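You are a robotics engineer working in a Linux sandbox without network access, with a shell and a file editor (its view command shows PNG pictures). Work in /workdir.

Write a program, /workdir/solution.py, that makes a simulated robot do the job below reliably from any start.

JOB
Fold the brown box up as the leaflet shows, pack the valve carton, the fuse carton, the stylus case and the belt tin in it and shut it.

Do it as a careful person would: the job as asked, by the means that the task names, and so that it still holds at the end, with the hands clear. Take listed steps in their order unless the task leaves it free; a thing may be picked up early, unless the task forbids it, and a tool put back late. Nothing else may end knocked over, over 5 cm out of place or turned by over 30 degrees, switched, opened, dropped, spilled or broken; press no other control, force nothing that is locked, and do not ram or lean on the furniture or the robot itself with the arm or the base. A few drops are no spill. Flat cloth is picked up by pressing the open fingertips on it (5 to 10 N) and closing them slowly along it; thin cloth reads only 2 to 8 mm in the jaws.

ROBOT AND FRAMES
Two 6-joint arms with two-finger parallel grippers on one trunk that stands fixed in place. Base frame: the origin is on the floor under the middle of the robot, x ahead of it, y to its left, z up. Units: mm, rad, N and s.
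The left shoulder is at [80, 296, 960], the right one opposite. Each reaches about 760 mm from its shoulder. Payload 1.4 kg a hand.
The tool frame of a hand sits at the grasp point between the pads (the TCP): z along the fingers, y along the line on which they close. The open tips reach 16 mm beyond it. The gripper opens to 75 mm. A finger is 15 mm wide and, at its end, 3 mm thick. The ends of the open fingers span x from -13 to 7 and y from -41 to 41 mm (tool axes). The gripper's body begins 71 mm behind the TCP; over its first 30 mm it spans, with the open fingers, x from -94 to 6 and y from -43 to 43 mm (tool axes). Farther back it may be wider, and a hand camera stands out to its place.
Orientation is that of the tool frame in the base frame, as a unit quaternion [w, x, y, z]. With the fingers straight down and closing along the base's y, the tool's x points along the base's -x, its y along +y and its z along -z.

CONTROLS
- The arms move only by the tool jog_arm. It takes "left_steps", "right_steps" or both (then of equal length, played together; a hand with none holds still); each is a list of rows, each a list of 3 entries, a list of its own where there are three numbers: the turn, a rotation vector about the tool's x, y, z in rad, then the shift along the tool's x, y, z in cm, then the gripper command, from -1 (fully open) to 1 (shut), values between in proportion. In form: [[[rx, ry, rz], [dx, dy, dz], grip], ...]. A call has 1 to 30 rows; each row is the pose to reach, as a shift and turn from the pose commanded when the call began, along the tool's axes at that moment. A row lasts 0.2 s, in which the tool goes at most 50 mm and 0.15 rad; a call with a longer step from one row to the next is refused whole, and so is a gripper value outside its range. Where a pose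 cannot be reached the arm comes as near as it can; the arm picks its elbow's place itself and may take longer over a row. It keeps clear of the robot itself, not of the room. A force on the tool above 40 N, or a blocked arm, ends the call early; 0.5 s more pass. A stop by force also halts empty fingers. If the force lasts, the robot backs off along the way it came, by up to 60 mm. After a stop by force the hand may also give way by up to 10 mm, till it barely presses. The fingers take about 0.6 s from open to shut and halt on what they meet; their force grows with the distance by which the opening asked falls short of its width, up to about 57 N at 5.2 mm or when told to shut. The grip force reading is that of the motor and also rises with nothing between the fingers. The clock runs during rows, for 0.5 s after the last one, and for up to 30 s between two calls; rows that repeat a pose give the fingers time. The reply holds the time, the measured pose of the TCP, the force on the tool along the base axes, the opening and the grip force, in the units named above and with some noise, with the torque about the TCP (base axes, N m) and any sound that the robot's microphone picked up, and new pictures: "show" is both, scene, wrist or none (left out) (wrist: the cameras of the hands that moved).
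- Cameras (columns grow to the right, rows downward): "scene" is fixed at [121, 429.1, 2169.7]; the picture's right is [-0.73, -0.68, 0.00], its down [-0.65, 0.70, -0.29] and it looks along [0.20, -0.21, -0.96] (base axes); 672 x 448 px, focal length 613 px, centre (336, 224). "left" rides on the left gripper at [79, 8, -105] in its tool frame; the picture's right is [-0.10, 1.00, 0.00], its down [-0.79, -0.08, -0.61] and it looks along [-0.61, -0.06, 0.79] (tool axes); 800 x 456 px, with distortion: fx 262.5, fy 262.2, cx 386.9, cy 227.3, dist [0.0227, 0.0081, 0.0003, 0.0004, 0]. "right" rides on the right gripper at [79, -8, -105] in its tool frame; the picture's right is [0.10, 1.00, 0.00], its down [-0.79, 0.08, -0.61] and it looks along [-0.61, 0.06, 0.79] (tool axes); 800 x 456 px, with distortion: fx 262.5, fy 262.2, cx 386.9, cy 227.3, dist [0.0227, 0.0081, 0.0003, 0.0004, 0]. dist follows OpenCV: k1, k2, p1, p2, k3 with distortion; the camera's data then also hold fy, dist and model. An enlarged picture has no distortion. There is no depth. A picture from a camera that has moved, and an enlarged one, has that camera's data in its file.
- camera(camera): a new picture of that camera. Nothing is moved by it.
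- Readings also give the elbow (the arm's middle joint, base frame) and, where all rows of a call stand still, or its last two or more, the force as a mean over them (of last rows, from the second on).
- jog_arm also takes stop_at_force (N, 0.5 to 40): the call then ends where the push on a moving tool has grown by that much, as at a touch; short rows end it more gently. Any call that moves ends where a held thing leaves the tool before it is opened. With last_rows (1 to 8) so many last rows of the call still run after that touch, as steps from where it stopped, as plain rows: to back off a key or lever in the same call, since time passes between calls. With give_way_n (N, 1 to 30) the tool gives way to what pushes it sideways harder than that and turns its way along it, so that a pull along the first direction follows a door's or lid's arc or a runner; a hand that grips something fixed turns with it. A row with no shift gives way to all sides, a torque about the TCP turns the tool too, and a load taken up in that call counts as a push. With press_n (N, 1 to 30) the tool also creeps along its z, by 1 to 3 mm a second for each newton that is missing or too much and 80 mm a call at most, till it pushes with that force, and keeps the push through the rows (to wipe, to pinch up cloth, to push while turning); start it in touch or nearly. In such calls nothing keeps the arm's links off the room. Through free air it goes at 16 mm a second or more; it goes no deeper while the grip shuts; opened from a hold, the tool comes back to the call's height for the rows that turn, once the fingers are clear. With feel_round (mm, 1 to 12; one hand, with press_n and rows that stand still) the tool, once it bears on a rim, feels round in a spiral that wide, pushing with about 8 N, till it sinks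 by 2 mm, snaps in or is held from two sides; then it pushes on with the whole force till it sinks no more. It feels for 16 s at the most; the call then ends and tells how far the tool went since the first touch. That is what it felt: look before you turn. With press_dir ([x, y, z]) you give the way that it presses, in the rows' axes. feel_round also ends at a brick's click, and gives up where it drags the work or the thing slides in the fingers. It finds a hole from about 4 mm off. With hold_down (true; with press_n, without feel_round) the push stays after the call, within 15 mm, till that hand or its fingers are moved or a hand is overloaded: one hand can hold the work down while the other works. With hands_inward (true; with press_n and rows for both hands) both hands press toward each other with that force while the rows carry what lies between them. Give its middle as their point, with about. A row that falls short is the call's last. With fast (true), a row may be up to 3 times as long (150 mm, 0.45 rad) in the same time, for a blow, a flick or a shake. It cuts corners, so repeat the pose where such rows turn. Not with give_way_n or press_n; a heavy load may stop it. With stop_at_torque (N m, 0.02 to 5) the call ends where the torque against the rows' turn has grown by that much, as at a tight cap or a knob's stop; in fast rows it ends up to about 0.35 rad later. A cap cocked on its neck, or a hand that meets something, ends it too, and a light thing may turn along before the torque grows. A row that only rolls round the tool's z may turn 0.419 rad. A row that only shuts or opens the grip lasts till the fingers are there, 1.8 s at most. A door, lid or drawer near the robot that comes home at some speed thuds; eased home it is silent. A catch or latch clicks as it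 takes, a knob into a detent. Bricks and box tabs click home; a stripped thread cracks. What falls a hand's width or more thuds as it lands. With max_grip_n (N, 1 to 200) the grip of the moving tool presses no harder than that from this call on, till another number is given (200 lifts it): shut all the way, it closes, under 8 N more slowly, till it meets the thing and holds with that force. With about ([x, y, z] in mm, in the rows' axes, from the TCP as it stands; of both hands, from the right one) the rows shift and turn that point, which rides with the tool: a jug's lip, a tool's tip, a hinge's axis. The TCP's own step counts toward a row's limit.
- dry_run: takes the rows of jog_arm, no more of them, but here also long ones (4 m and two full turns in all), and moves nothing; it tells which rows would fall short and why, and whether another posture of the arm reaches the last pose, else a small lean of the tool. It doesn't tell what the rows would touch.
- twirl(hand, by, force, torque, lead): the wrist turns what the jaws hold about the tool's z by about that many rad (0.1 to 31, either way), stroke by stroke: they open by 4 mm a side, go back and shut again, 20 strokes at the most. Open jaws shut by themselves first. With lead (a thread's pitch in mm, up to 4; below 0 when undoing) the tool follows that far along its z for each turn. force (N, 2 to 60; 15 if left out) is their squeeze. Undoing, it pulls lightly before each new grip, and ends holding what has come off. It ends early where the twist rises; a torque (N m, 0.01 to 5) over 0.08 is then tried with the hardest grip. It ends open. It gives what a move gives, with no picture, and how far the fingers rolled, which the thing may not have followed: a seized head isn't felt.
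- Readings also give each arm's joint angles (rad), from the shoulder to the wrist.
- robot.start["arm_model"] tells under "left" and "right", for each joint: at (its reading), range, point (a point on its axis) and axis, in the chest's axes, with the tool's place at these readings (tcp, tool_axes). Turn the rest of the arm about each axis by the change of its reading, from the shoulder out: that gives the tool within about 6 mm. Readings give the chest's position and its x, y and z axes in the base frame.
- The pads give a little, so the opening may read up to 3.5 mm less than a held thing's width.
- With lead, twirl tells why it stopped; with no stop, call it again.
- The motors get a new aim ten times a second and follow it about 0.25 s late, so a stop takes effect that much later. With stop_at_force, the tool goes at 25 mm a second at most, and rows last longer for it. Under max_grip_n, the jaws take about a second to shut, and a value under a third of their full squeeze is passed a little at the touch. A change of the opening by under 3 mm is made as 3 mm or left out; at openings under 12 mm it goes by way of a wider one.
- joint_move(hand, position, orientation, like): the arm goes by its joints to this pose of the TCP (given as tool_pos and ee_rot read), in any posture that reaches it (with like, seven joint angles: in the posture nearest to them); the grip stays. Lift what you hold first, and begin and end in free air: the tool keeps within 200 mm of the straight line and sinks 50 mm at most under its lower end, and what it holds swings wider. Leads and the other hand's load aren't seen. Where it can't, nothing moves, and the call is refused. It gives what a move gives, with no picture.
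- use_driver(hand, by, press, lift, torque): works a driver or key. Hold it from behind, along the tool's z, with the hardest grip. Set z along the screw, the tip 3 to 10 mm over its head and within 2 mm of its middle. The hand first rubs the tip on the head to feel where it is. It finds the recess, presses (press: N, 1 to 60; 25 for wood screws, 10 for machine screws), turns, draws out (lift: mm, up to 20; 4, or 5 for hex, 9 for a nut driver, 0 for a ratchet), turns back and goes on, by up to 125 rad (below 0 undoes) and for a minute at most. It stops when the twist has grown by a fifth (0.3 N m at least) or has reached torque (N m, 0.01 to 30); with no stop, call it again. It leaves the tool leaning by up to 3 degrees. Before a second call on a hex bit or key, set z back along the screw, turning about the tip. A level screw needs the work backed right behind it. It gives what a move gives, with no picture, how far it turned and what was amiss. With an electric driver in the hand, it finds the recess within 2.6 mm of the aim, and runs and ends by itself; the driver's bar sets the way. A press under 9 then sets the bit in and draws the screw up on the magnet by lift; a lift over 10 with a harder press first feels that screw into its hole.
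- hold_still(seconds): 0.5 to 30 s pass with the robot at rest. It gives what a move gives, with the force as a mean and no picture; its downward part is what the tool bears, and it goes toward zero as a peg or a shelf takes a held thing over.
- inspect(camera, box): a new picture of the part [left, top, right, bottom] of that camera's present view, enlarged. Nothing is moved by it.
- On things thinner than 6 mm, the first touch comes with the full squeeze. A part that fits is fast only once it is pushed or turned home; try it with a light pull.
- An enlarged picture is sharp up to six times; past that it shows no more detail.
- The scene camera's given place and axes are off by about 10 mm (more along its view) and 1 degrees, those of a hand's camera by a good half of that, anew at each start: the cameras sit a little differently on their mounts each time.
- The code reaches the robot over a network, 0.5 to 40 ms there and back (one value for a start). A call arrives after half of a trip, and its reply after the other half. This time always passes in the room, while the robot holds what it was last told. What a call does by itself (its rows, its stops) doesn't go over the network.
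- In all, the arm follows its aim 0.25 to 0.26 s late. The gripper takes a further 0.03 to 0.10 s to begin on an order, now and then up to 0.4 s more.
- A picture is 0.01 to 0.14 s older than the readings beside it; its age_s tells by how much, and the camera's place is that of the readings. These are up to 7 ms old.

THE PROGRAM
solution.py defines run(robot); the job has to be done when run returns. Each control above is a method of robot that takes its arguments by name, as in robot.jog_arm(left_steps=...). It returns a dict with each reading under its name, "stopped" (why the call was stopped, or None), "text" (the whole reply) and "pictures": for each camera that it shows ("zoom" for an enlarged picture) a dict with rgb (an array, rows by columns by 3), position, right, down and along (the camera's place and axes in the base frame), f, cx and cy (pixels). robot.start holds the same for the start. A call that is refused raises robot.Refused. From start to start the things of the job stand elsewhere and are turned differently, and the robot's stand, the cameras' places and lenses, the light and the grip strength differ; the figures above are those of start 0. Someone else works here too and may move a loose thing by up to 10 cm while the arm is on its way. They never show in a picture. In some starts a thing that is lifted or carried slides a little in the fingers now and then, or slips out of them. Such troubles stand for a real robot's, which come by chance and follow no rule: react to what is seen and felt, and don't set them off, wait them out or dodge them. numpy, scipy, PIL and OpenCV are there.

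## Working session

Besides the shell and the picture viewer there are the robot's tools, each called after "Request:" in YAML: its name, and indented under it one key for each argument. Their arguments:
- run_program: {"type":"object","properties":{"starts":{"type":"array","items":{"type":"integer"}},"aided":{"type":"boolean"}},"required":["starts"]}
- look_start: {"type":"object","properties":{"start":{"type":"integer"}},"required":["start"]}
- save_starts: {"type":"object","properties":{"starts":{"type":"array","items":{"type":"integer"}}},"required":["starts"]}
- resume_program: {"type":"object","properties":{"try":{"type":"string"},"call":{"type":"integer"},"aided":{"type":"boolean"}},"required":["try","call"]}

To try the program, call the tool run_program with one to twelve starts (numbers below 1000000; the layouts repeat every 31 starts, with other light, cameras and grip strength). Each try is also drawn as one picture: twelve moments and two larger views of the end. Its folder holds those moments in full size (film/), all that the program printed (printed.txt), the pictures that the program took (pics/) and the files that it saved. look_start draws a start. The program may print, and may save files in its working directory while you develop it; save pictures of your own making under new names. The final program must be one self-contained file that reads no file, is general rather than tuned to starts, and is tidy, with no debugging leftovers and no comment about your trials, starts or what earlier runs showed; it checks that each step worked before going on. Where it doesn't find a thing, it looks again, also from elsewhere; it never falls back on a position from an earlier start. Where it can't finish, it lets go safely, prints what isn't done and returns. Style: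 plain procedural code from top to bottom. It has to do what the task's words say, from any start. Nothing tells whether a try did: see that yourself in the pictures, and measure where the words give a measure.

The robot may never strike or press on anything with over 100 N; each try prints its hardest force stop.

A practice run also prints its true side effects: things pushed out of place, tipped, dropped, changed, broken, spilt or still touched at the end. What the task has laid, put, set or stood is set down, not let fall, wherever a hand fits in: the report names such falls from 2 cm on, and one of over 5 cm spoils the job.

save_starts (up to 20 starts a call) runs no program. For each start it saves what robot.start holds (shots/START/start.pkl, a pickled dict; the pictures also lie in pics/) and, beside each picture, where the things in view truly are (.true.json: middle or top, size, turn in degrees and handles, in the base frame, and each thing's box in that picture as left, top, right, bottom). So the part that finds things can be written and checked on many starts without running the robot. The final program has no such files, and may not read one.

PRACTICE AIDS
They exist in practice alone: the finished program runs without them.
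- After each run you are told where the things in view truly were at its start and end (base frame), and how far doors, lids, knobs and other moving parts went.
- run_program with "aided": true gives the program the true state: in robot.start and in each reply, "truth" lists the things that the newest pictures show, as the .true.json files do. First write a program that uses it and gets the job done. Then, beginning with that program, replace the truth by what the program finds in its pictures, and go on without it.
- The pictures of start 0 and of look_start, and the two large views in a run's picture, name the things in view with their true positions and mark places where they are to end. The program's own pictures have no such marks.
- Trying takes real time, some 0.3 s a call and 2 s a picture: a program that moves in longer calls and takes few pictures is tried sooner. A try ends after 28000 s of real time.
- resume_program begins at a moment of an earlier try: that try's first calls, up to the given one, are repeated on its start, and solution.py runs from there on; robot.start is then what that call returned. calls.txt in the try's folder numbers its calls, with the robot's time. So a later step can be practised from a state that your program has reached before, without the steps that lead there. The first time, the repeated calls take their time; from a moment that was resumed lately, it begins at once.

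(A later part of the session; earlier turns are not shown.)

```bash
cd /workdir && ls && ls dev && cat mk.sh && cat dev/kin.py dev/y.py
```

```text
__pycache__
dev
fit0.py
geo.py
mk.sh
pics
rect0.py
runs
shots
solution.py
start0
tools_truth.py
base.py
cal.pkl
cal1.py
cal2.py
cal_s2.py
crop.py
e1.py
e10.py
e11.py
e12.py
e13.py
e14.py
e15.py
e16.py
e17.py
e18.py
e19.py
e2.py
e3.py
e4.py
e5.py
e6.py
e7.py
e8.py
e9.py
exp.py
flap.py
flatfit.py
fw.py
fw2.py
grip_shape.py
kin.py
kin0.py
lid.py
mock.py
mont.py
ops.py
ops2.py
pin.py
reach.py
rect.py
res.py
resume.py
stiff.py
x.py
y.py
#!/bin/bash
cd /workdir; cat "$@" > solution.py; python3 -m py_compile solution.py
python3 dev/mock.py 2>&1 | tail -4 | cut -c1-250
import numpy as np, pickle, time, cv2
from scipy.spatial.transform import Rotation as Rot
np.set_printoptions(precision=1,suppress=True,linewidth=200)
HANDS=('left','right');SIDE={'left':1,'right':-1}
def pose(R,p):
    T=np.eye(4);T[:3,:3]=R;T[:3,3]=p;return T
def inv(T): return pose(T[:3,:3].T,-T[:3,:3].T@T[:3,3])
def ap(T,P): return np.asarray(P,float)@T[:3,:3].T+T[:3,3]
def rotv(v): return cv2.Rodrigues(np.asarray(v,float))[0]
def logr(R): return Rot.from_matrix(R).as_rotvec()
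def Rx(a): c,s=np.cos(a),np.sin(a);return np.array([[1,0,0],[0,c,-s],[0,s,c]])
def Ry(a): c,s=np.cos(a),np.sin(a);return np.array([[c,0,s],[0,1,0],[-s,0,c]])
def Rz(a): c,s=np.cos(a),np.sin(a);return np.array([[c,-s,0],[s,c,0],[0,0,1]])
rad=np.radians;deg=np.degrees
def rz(d): return Rz(rad(d))
def ry(d): return Ry(rad(d))
def rx(d): return Rx(rad(d))
DOWN=np.diag([-1.,1,-1]);J=[0,1,3,4,5,6]
LO=np.array([-2.583,-1.536,.035,-1.536,.035,-2.059]);HI=np.array([3.019,2.059,3.054,1.536,3.107,2.059])
UP,FORE,BEND,LINK,HAND=263.9,252.2,.240,74.6,np.array([43.9,0,166.0])
TIP=pose(np.eye(3),[0,0,16])
def chain(h,q):
    s=SIDE[h];A=Rz(-s*q[0]);P0=np.array([60,300*s,960.4]);P1=P0+20*A[:,0]
    P2=P1+UP*(A@Ry(q[1]))[:,2];P3=P2+FORE*(A@Ry(q[1]+q[2]-BEND))[:,2]
    B=A@Ry(q[1]+q[2]+q[3]);P4=P3+LINK*B[:,2];R=B@Rx(-s*(q[4]-np.pi/2))@Rz(-s*q[5])
    return pose(R,P4+R@HAND),np.array([P0,P1,P2,P3,P4,P4]),np.array([[0,0,-s],A[:,1],A[:,1],A[:,1],-s*B[:,0],-s*R[:,2]])
def fk(h,q): return chain(h,q)[0]
def jac(h,q,p):
    _,pt,ax=chain(h,q);return np.r_[np.cross(ax,p-pt).T,ax.T]
def ik(h,T):
    """joint angles and the margin (rad) to the nearest limit; negative: out of reach"""
    s=SIDE[h];R=T[:3,:3];W=T[:3,3]-R@HAND-[60,300*s,960.4];az=np.arctan2(W[1],W[0]);A=Rz(az);z=A.T@R[:,2]
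    pitch=np.arctan2(z[0],z[2])%(2*np.pi);tilt=-np.arcsin(np.clip(z[1],-1,1));X=(A@Ry(pitch)@Rx(tilt)).T@R[:,0]
    r=np.hypot(W[0],W[1])-20-LINK*np.sin(pitch);u=W[2]-LINK*np.cos(pitch)
    c=(r*r+u*u-UP**2-FORE**2)/(2*UP*FORE);e=np.arccos(np.clip(c,-1,1))
    q1=np.arctan2(r,u)-np.arctan2(FORE*np.sin(e),UP+FORE*np.cos(e));q2=e+BEND
    q=np.array([-s*az,q1,q2,pitch-q1-q2,np.pi/2-s*tilt,-s*np.arctan2(X[1],X[0])])
    return q,min((q-LO).min(),(HI-q).min(),(1-c)*2-.06)
def tool(p,cam,lean=0,toward=0):
    """fingertip pose; cam: azimuth of the camera side; the hand leans by lean degrees toward that azimuth"""
    a=rad(toward);return pose(rotv(rad(lean)*np.array([-np.sin(a),np.cos(a),0]))@rz(cam-180)@DOWN,p)
class S: pass
KP=np.array([80,80,80,18,11,11.]);FRIC=rad([.15,.42,.42,.42,.3,.22]);Z=np.array([0,0,1.]);O=np.zeros(3)
def azv(a): return np.array([np.cos(rad(a)),np.sin(rad(a)),0])
def sin(a): return np.sin(rad(a))
def cos(a): return np.cos(rad(a))
def measured(r,h):
    w,x,y,z=r[h+'_ee_rot'];return pose(Rot.from_quat([x,y,z,w]).as_matrix(),r[h+'_tool_pos'])
def qnow(h): return np.array(S.last[h+'_joint angles'])[J]
def tipw(h): return fk(h,qnow(h)+S.dq[h])@TIP
def tipnow(h): return inv(S.B)@tipw(h)
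def begin(robot):
    S.robot=robot;S.last=robot.start;S.log=[];S.n0=0;S.truth={};note(robot.start);S.scene=robot.start['pictures'].get('scene')
    S.dq={'left':rad([-1.38,1.05,-1.35,2.24,-1.02,2.19]),'right':rad([0.86,-0.22,1.08,-1.14,1.19,3.48])}
    S.B=pose(rz(8.6),[431,161.9,740]);S.cmd={h:measured(robot.start,h) for h in HANDS}
    S.aim={h:(tipw(h),75.,O,O) for h in HANDS};S.q={h:qnow(h)+S.dq[h] for h in HANDS};S.lag={h:np.zeros(6) for h in HANDS};snap()
KEEP=('B','cmd','aim','q','lag','scene','truth')
def snap(): S.log.append(pickle.loads(pickle.dumps({k:getattr(S,k) for k in KEEP}|{'r':S.last})))
def save(): pickle.dump(S.log,open('log.pkl','wb'))
def note(r):
    for t in r.get('truth',[]): S.truth[t['name']]=t
def call(name,**k):
    r=getattr(S.robot,name)(**k);note(r)
    if 'left_tool_pos' in r:S.last=r
    if r.get('stopped'):print('  stopped:',r['stopped'])
    for kk in r:
        if 'out of reach' in kk or 'sound' in kk or 'heard' in kk: print('  ',kk,r[kk])
    snap();return r
def between(A,B,s): return pose(A[:3,:3]@rotv(s*logr(A[:3,:3].T@B[:3,:3])),A[:3,3]+s*(B[:3,3]-A[:3,3]))
def nsteps(A,B,v,w=.12): return max(1,int(np.ceil(max(np.linalg.norm(B[:3,3]-A[:3,3])/v,np.linalg.norm(logr(A[:3,:3].T@B[:3,:3]))/w))))
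def W(T,gap=None,f=O,at=O,n=1,v=30):
    """waypoint in the box frame; f: force on the work, at: where it acts (tool axes, from the tips' middle)"""
    return S.B@T,gap,S.B[:3,:3]@f,np.asarray(at,float),n,v
def command(h,T,f,at):
    q,e=ik(h,T@inv(TIP))
    if e<-.03:raise RuntimeError(f'ik short {h} {e:.2f} {T[:3,3]} {deg(q)}')
    S.lag[h]=np.clip(S.lag[h]+(q-S.q[h])*FRIC/rad(.15),-FRIC,FRIC);S.q[h]=q
    return fk(h,q-S.dq[h]+S.lag[h]+jac(h,q,ap(T,at))[:3].T@f/1000/KP)
def rowsof(h,ways):
    rows=[];C=S.cmd[h]
    for T,g,f,at,n,v in ways:
        T0,g0,f0,at0=S.aim[h];g=g0 if g is None else g;n=max(n,nsteps(T0,T,v))
        for s in np.arange(1,n+1)/n:
            D=command(h,between(T0,T,s),f0+s*(f-f0),at0+s*(at-at0));m=nsteps(C,D,45,.14)
            rows+=[(between(C,D,(k+1)/m),g0+s*(g-g0)) for k in range(m)];C=D
        S.aim[h]=(T,g,f,at)
    return rows
def play(tag=None,grip=200,show=None,opts={},**ways):
    rows={h:rowsof(h,w) for h,w in ways.items()};n=max(len(r) for r in rows.values())
    for h in rows: rows[h]+=rows[h][-1:]*(n-len(rows[h]))
    for a in range(0,n,30):
        k=dict(opts,max_grip_n=grip)
        for h in rows:
            I=inv(S.cmd[h]);k[h+'_steps']=[[logr((I@T)[:3,:3]).tolist(),((I@T)[:3,3]/10).tolist(),float(np.clip(1-2*g/75,-1,1))] for T,g in rows[h][a:a+30]]
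            S.cmd[h]=rows[h][a:a+30][-1][0]
        if show and a+30>=n:k['show']=show
        r=call('jog_arm',**k)
        if any('out of reach' in kk for kk in r):raise RuntimeError('short')
        if r['stopped']:
            for h in HANDS:S.cmd[h]=measured(r,h);S.aim[h]=(tipw(h),S.aim[h][1],O,O)
            S.log.pop();snap();break
    if tag is not None:
        print(f"#{len(S.log)-1+S.n0}",tag,' '.join(f"{h[0].upper()} d{S.B[:3,:3].T@(tipw(h)-S.aim[h][0])[:3,3]} F{np.round(S.B[:3,:3].T@r[h+'_contact_force']).astype(int)} g{r[h+'_finger_gap']}/{r[h+'_gripper_force']:.0f}" for h in rows),state())
    return r
SH={'left side':'LS','right side':'RS','left front ear':'LF','left back ear':'LB','right front ear':'RF','right back ear':'RB','front wall':'FW','wall top':'WT','inner wall':'IW','back wall':'BW','lid':'LID','left lid wing':'LW','right lid wing':'RW','lid flap':'FL'}
def ang(k):
    n=[a for a,b in SH.items() if b==k][0];v=S.truth.get('brown box '+n);return v['now'] if v else 0
SEEN={}
def state():
    T={t['name']:t for t in S.last.get('truth',[])};seen=SEEN;s=''
    for k,v in SH.items():
        if 'brown box '+k in T and abs(T['brown box '+k]['now']-seen.get(v,0))>1.5:seen[v]=T['brown box '+k]['now'];s+=f" {v}{seen[v]:.0f}"
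    b=T.get('brown box')
    if b:
        c=np.r_[b['centre'],b['yaw'],b['tilt']]
        if abs(c-seen.get('box',0)).max()>1.5:seen['box']=c;s+=f" box{c[0]:.0f},{c[1]:.0f},{c[2]:.0f},y{c[3]:.0f},t{c[4]:.0f}"
    return s
def zoomat(P,half,cam='scene'):
    p=S.scene;d=(S.B@np.r_[P,1])[:3]-p['position'];z=d@p['along'];u=d@p['right']/z*p['f']+p['cx'];v=d@p['down']/z*p['f']+p['cy'];s=half/z*p['f']
    H,Wd=p['rgb'].shape[:2];w=s*1.5;u=np.clip(u,w,Wd-w);v=np.clip(v,s,H-s)
    return call('inspect',camera=cam,box=[int(u-w),int(v-s),int(u+w),int(v+s)])
def resetbox():
    b=S.truth['brown box'];c=np.array(b['centre'][:2]);S.B=pose(rz(b['yaw']+.3),[c[0]-1,c[1]+1.9,740])
def Bp(x,y,yaw): return pose(rz(yaw),[x,y,740])
def travel(h,T,gap=None,z=90):
    A1=inv(S.B)@S.aim[h][0];A1[2,3]=max(z,A1[2,3]);T1=T.copy();T1[2,3]=max(z,T[2,3])
    A1=ease(h,A1);T1=ease(h,T1);qa=ik(h,S.B@A1@inv(TIP))[0];qb=ik(h,S.B@T1@inv(TIP))[0];n=int(abs(qa-qb).max()/.3)+1
    play(**{h:[W(A1)]+[W(inv(S.B)@fk(h,qa+(qb-qa)*k/n)@TIP,gap) for k in range(1,n+1)]+[W(T),W(T)]})
def up(T,z): return pose(np.eye(3),[0,0,z])@T
def ease(h,T):
    Tw=S.B@T;t=np.cross(Z,Tw[:3,3]-[60,300*SIDE[h],0]);t/=np.linalg.norm(t)
    for a in (0,-5,5,-10,10,-15,15,-20,20,-30,30,-40,-50):
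        U=pose(rotv(t*rad(a))@Tw[:3,:3],Tw[:3,3])
        if ik(h,U@inv(TIP))[1]>.05:return inv(S.B)@U
    return T
```

```bash
cd /workdir && cat dev/ops2.py dev/fw2.py dev/lid.py dev/e17.py
```

```text
class Flap:
    def __init__(s,key,H,out,L,cam,h='left'):
        s.key=key;s.H=np.r_[H,0];s.out=out;s.u=azv(out);s.L=L;s.cam=cam;s.h=h;s.y=np.sign(s.P(0,0,0)[:3,1]@s.u)
    def P(s,d,a,g,z=2.8): return tool(s.H+s.u*(-d+g/2*cos(a))+Z*(z+g/2*sin(a)),s.cam,a,s.out+180)
    def W(s,d,a,g,N=0,push=0,z=2.8,ask=None,share=1,**k): return W(s.P(d,a,g,z),g if ask is None else ask,-N*Z-push*s.u,[0,-s.y*g/2*share,0],**k)
    def G(s,th,r): return tool(s.H+[0,0,1.4]+r*(Z*sin(th)+s.u*cos(th)),s.cam,th-90,s.out+180)
    def go(s,tag,ways,**k): return play(tag,**{s.h:ways},**k)
def stuck(f,d,t0,a0,a):
    """flap angle and gap when the edge, met at angle t0 with tilt a0, stays on the same spot of the finger"""
    e=-(d+f.L*cos(t0))*sin(a0)+f.L*sin(t0)*cos(a0);th=a+deg(np.arcsin(min(1,(e+d*sin(a))/f.L)));return th,d*cos(a)+f.L*cos(th-a)
def land(f,d,a,N,share=1):
    f.go(None,[f.W(d,a,75,z=12,v=15),f.W(d,a,75,z=8,n=2)])
    f.go(None,[f.W(d,a,75,z=2,n=3),f.W(d,a,75,3,z=2,n=2,share=share),f.W(d,a,75,N,n=4,share=share)])
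def ratchet(f,d,t0,tilt,N=22,F=12,push=3,n=6):
    _,g=stuck(f,d,t0,-2.5,-2.5)
    f.go('close',[f.W(d,-2.5,g,N,push,ask=0,share=.5),f.W(d,-2.5,g,N,push,ask=0,share=.5,n=4)],grip=F)
    ways=[f.W(d,a,stuck(f,d,t0,-2.5,a)[1],N,push,ask=0) for a in np.linspace(-2.5,tilt,n+1)[1:]];th=stuck(f,d,t0,-2.5,tilt)[0]
    f.go(f'tilt th{th:.0f}',ways,grip=F)
    f.go('back',[f.W(d,tilt-5,75,10,n=2),f.W(d,-2.5,75,10,n=4,share=.5),f.W(d,-2.5,75,N,n=2,share=.5)]);return .57*(th-9)
def over(f,d,a0,a1,N=24,F=20,push=4,top=138):
    g1=d*sin(180-top)/sin(top-a1)-4
    f.go('over',[f.W(d,a,g,N,push*s,ask=g-4) for s,a,g in zip(np.minimum(1,np.linspace(.3,2,10)),np.minimum(a1,np.linspace(a0,a1+(a1-a0)*.5,10)),np.linspace(72,g1,10))]+[f.W(d,a1,g1,N,push,ask=g1-4,n=2)],grip=F)
    f.go('open',[f.W(d,a1,75,12,n=5),f.W(d,a0,75,0,z=6,n=3)])
def lift(f,tilts=(16,28),F=12,N=21):
    d=min(27,75-f.L-7);travel(f.h,f.P(d,-2.5,75,30),75);land(f,d,-2.5,N,.4);t=0
    for a in tilts:t=ratchet(f,d,t,a,N,F)
    f.go(None,[f.W(d,-2.5,75,0,z=3,n=3)]);resetbox()
def face(f,t0,lam=20):
    L=f.L;a=min(18,(L*sin(t0)-1.5)/cos(lam));ax=f.u*sin(lam)+Z*cos(lam);y=-f.u*cos(lam)+Z*sin(lam)
    def at(th,g,off=O): return tool(f.H+L*(f.u*cos(th)+Z*sin(th))-a*ax+y*g/2+off,f.cam,-lam,f.out+180)
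    need=lambda th:(a*cos(th+lam)+2.8)/sin(th+lam)
    f.go(None,[W(at(t0,60,f.u*14+Z*8),60,v=12),W(at(t0,60,f.u*10),60,n=2),W(at(t0,need(t0)+8),need(t0)+8,n=6)])
    f.go('shut',[W(at(th,need(th)),need(th)-3 if need(th)>11 else 0) for th in np.linspace(t0,90-lam,7)]+[W(f.G(90-lam,L-a),0),W(f.G(90-lam,L-a),0,n=2)]);return L-a
def carry(f,r,B,th=86):
    A=S.B;n=nsteps(A,B,20,.08);f.go('carry',[W(f.G(th,r),n=2)]+[W(inv(A)@between(A,B,k/n)@f.G(th,r)) for k in range(1,n+1)]);S.B=B
def fold(f,B1=None,B2=None,top=138,lam=20,**k):
    lift(f,**k);r=face(f,max(8,ang(f.key)),lam)
    if B1 is not None:carry(f,r,B1)
    for c in range(3):
        f.go('fold',[W(f.G(t,r)) for t in np.r_[np.arange(84,top,6.5),top,top]])
        f.go(None,[W(f.G(t,r)) for t in np.r_[np.arange(top,84,-6.5),84]])
    if B2 is not None:carry(f,r,B2)
    f.go(None,[W(f.G(82,r),30),W(f.G(82,r),30,n=2)])
    f.go('off',[W(f.G(82,r+35),v=12)]);resetbox()
def hold(h,p,cam,lean=0,toward=None,N=15,gap=0):
    T=tool([*p,3.5],cam,lean,cam if toward is None else toward);travel(h,up(T,30),gap);play('hold',**{h:[W(up(T,8),v=15),W(T,n=3),W(T,f=-3*Z,n=2),W(T,f=-N*Z,n=3)]});return T
def unhold(h,T): play(**{h:[W(T,n=3),W(up(T,70))]})
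def ear(h,sx,sy,side=84,top=140,times=3):
    u=np.array([sx*cos(side),0,sin(side)]);w=np.array([-sx*sin(side),0,cos(side)]);e0=np.array([0,sy,0.]);H=np.array([96.5*sx,65.8*sy,1.4]);rho=32 if sx<0 else 42
    def at(psi):
        e=e0*cos(psi)+w*sin(psi);x=e*sx;return pose(np.c_[x,np.cross(-u,x),-u],H+u*23+e*rho)
    travel(h,up(at(0),45),36);play('grip',**{h:[W(at(0),v=15),W(at(0)),W(at(0),0),W(at(0),0,n=3)]})
    for c in range(times):
        play('ear',**{h:[W(at(p)) for p in np.arange(6 if c==0 else 86,top+1,6)]+[W(at(top))]})
        play(**{h:[W(at(p)) for p in np.arange(top,79,-6)]})
    play('off',**{h:[W(at(80),30),W(at(80),30,n=2),W(up(at(80),45),v=15)]})
def roll(h='right',beta=15,x=0,show=None):
    def T(y,z,lam,g):
        R=tool(O,180,lam,-90)[:3,:3]@ry(-beta);j=R[:,1]*np.sign(R[1,1]);return pose(R,np.array([x,y,z])-j*g/2)
    arc=lambda r,a:(-69-r*cos(a)-2*sin(a),1.4+r*sin(a)-2*cos(a))
    travel(h,T(-185,25,50,0),0)
    play('under',**{h:[W(T(-182,7,50,0),v=8),W(T(-160,7,50,0),v=5)]})
    play('wall',**{h:[W(T(*arc(r,a),lam,0)) for r,a,lam in zip(np.interp(np.arange(14),[0,4,8,13],[88,72,72,84]),np.linspace(10,92,14),np.linspace(50,25,14))]})
    top=lambda s,a:(-66+s*sin(a)-2*cos(a),50+s*cos(a)+2*sin(a))
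    play('top',**{h:[W(T(*top(34,a),lam,g),g,f=np.array([0,5*max(0,cos(a)),-6*sin(a)])) for a,lam,g in zip(np.linspace(10,90,9),np.linspace(25,15,9),np.linspace(10,60,9))]})
    if show:zoomat([0,-60,20],100)
    play('down',**{h:[W(T(*top(s,a),lam,g),g,f=np.array([0,0,-8.])) for s,a,lam,g in zip(np.linspace(33,28,5),np.linspace(100,140,5),np.linspace(12,0,5),np.linspace(58,34,5))]})
    if show:zoomat([0,-60,20],100)
    play('squeeze',**{h:[W(T(-70.4+g,z,0,g),g if g>12 else 0,f=np.array([0,0,-4.])) for g,z in ((24,26),(18,24),(13,22),(10,20),(10,20),(10,20),(10,20))]})
    play('open',**{h:[W(T(-53,20,0,25),25,n=3),W(T(-53,75,0,25),v=15)]})
def ev(D): return np.array([0,-cos(D),sin(D)])
def nv(D): return np.array([0,sin(D),cos(D)])
def wallpt(x,phi,wt,iw,s): return np.array([x,-69,1.4])+48*ev(phi)+7*ev(phi+wt)+s*ev(phi+wt+iw)
def lin(n,*pairs): return zip(*[np.linspace(a,b,n+1)[1:] for a,b in pairs])
def look(c='left'): call('camera',camera=c);print('    ',state())
def about(R,p): return pose(R,np.asarray(p,float)-R@p)
def sidegrip(th,y=30,r=20,slant=26,sx=-1):
    return about(ry(-sx*(th-90)),[96.5*sx,0,1.4])@tool([96.5*sx,y,1.4+r],90,slant,90)
def rhand(c,lam,g,sg=1,beta=10):
    R=tool(O,180,lam,90)[:3,:3]@ry(-beta);return pose(R,c-sg*g/2*R[:,1])
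def rtip(c,lam,g,F=O,ask=None,sg=1,**k): return W(rhand(c,lam,g,sg),g if ask is None else ask,F,[0,sg*g/2,0],**k)
def follow(h,steps,F,top,extra=lambda:{},tag=''):
    """steps: (pose, gap, contact in tool axes, push direction); the push grows till the fingertip keeps up"""
    for T,g,at,n in steps:
        for k in range(4):
            play(**{h:[W(T,g,F*n,at,n=2)]},**extra())
            lag=(ap(T,at)-ap(tipnow(h),at))@n;Jv=jac(h,S.q[h],ap(S.B@T,at))[:3].T@(S.B[:3,:3]@n)
            print(f'   {tag} F{F:.1f} lag{lag:.0f} e{ap(tipnow(h),at)-ap(T,at)}',state())
            F=float(np.clip(F+.7*lag*1000/(Jv@(Jv/KP)),0,top))
            if lag<5 or F>=top:break
    return F
def frontwall(x=5):
    T=sidegrip(80);travel('left',up(T,45),36);play('side',left=[W(T,v=12),W(T),W(T,0),W(T,n=3)])
    P=lambda y,z:np.array([x,y,z]);out=lambda c,l,F=O,g=75,**k:rtip(c,l,g,F,sg=-1,**k)
    unhold('right',inv(S.B)@S.aim['right'][0]);travel('right',rhand(P(-200,25),-50,75,-1),75)
    L=lambda N,Fy=0,**k:W(sidegrip(92),f=np.array([0,-Fy,-N]),**k)
    tilt=about(rx(-5),[0,285,0]);play('tilt',left=[W(tilt@sidegrip(68),n=5),W(tilt@sidegrip(68),n=2)],right=[out(P(-195,7),-50,n=5)])
    play('under',right=[out(P(-125,6),-50,v=8),out(P(-103,6),-50,2*Z,v=8)])
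    play('down',left=[L(0,n=5),L(18,3,n=4)],right=[out(P(-103,6),-50,5*Z,n=7)])
    wall=lambda a,r:np.array([x,-69,1.4])+r*ev(a)-1.4*nv(a)
    top=lambda a,b,c,s:wallpt(x,a,b,c,s)-1.4*nv(a+b+c)
    step=lambda c,l,g,sg,n:(rhand(c,l,g,sg),g,[0,sg*g/2,0],n)
    follow('right',[step(wall(a,35),-46,75,-1,nv(a)) for a in range(20,91,10)],6,14,tag='FW')
    play('back',right=[out(wall(a,35),-46,F*nv(a)) for a,F in lin(5,(90,45),(7,0))]+[out(P(-125,15),-46,v=10),out(P(-190,25),-48,v=15),rtip(P(-175,36),-50,10,v=15,n=3),rtip(top(30,0,0,22),-50,10,v=8)])
    F=follow('right',[step(top(a,b,b,s),l,g,1,nv(a+2*b)) for a,b,l,g,s in lin(6,(32,90),(0,6),(-50,-40),(10,50),(22,28))],1,8,tag='up')
    F=follow('right',[step(top(90,b,12,28),l,50,1,nv(102+b)) for b,l in lin(9,(0,90),(-40,-15))],4,14,tag='WT')
    call('camera',camera='right')
    F=follow('right',[step(top(90,90,c,30),-15,g,1,nv(180+c*.6)) for c,g in lin(4,(12,52),(48,32))],F,16,tag='IW')
    call('camera',camera='right')
    mid=lambda g,z,l,D,ask:W(rhand(np.array([x,-70.4+g/2,z]),l,0),ask,np.array([0,1,-D]))
    play('squeeze',right=[mid(g,z,l,7,g-2) for g,z,l in lin(4,(30,14),(22,18),(-14,-3))]+[mid(10,18,0,4,0)]*4,show='wrist')
    play('open',right=[W(rhand(np.array([x,-65.5,18]),0,0),25,n=3),W(rhand(np.array([x,-65.5,80]),0,0),v=15)],show='wrist')
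    play('off',left=[L(0,n=2),W(sidegrip(88),30,n=3),W(up(sidegrip(88),60),v=15)],show='both')
def el(D): return np.array([0,cos(D),sin(D)])
def nl(D): return np.array([0,-sin(D),cos(D)])
def lidpt(x,bw,lid,s): return np.array([x,69,1.4])+48*el(bw)+s*el(bw+lid)-1.4*nl(bw+lid)
def lhand(c,lam,g,beta=15): return rhand(c,lam,g,1,beta)
def ltip(c,lam,g,F=O,**k): return W(lhand(c,lam,g),g,F,[0,g/2,0],**k)
def backwall(top=84):
    T=rhand(np.array([0,-65.5,26]),0,0,beta=20);travel('left',up(T,42),40,z=70);play('grip',left=[W(T,v=12),W(T),W(T,0),W(T,n=3)])
    A=S.B;B=Bp(385,150,3);play('carry',left=[W(inv(A)@between(A,B,k/6)@T) for k in range(1,7)]);S.B=B
    def way(a,N):
        U=about(rx(-a),[0,69,1.4])@T;return W(U,0,-N*Z,ap(inv(U),[0,112,0]))
    for a0 in range(0,top,12): play('tip',left=[way(a,min(12,a)) for a in (a0+4,a0+8,a0+12,a0+12)])
    play('down',left=[way(a,max(0,(a-40)/4)) for a in np.arange(top,-1,-6)])
    A=S.B;B=Bp(385,150,-10);play('carry',left=[W(inv(A)@between(A,B,k/6)@T) for k in range(1,7)]);S.B=B
    play('let',left=[W(T,n=2),W(T,30,n=3),W(up(T,45),v=15)]);resetbox()
def lidup(x=-40):
    b0=ang('BW');l0=ang('LID')
    play(left=[W(up(inv(S.B)@S.aim['left'][0],130))]);travel('left',lhand(lidpt(x,b0,l0,170)-10*nl(b0),50,75),75,z=200)
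    T=rhand(np.array([10,-65,51]),-45,0,beta=5);travel('right',up(T,25),0);play('hold',right=[W(up(T,10),0,n=2),W(T,n=4),W(T,f=-22*Z,n=6),W(T,f=-12*Z,n=4)])
    play(left=[ltip(lidpt(x,b0,l0,108)-10*nl(b0),50,75,v=10)])
    play('raise',left=[ltip(lidpt(x,a,b,108),l,75,F*nl(a+b)) for a,b,l,F in list(lin(8,(b0,88),(l0,16),(50,45),(.5,1.2)))+list(lin(3,(88,90),(16,38),(45,45),(1.2,2)))])
    play('wings',left=[ltip(lidpt(x,90,b,108),45,75,2.2*nl(90+b)) for b in (42,46,50,54,54)]);call('camera',camera='right');print(state())
    play('away',right=[W(T,n=2),W(T@pose(np.eye(3),[0,0,-45]),v=12)],left=[ltip(lidpt(x,90,54,108),45,75,-2.5*Z,n=3)],show='wrist')
    for b in (62,68,74,80,86,90):play(f'lid{b}',left=[ltip(lidpt(x,90,b,108),45,75,-3*Z,n=3)],show='scene')
    play('press',left=[ltip(lidpt(x,90,90,108),45,75,np.array([0,0,-15]),n=8)]);call('camera',camera='right');print(state())
    play('off',left=[ltip(lidpt(x,90,90,108),45,75,n=5),ltip(lidpt(x,90,90,108)+[0,0,110],35,75,v=12)],show='both');call('hold_still',seconds=5);call('camera',camera='right');print(state())
def run(robot):
    resume(robot);resetbox()
    try: backwall();lidup()
    finally: save()
```

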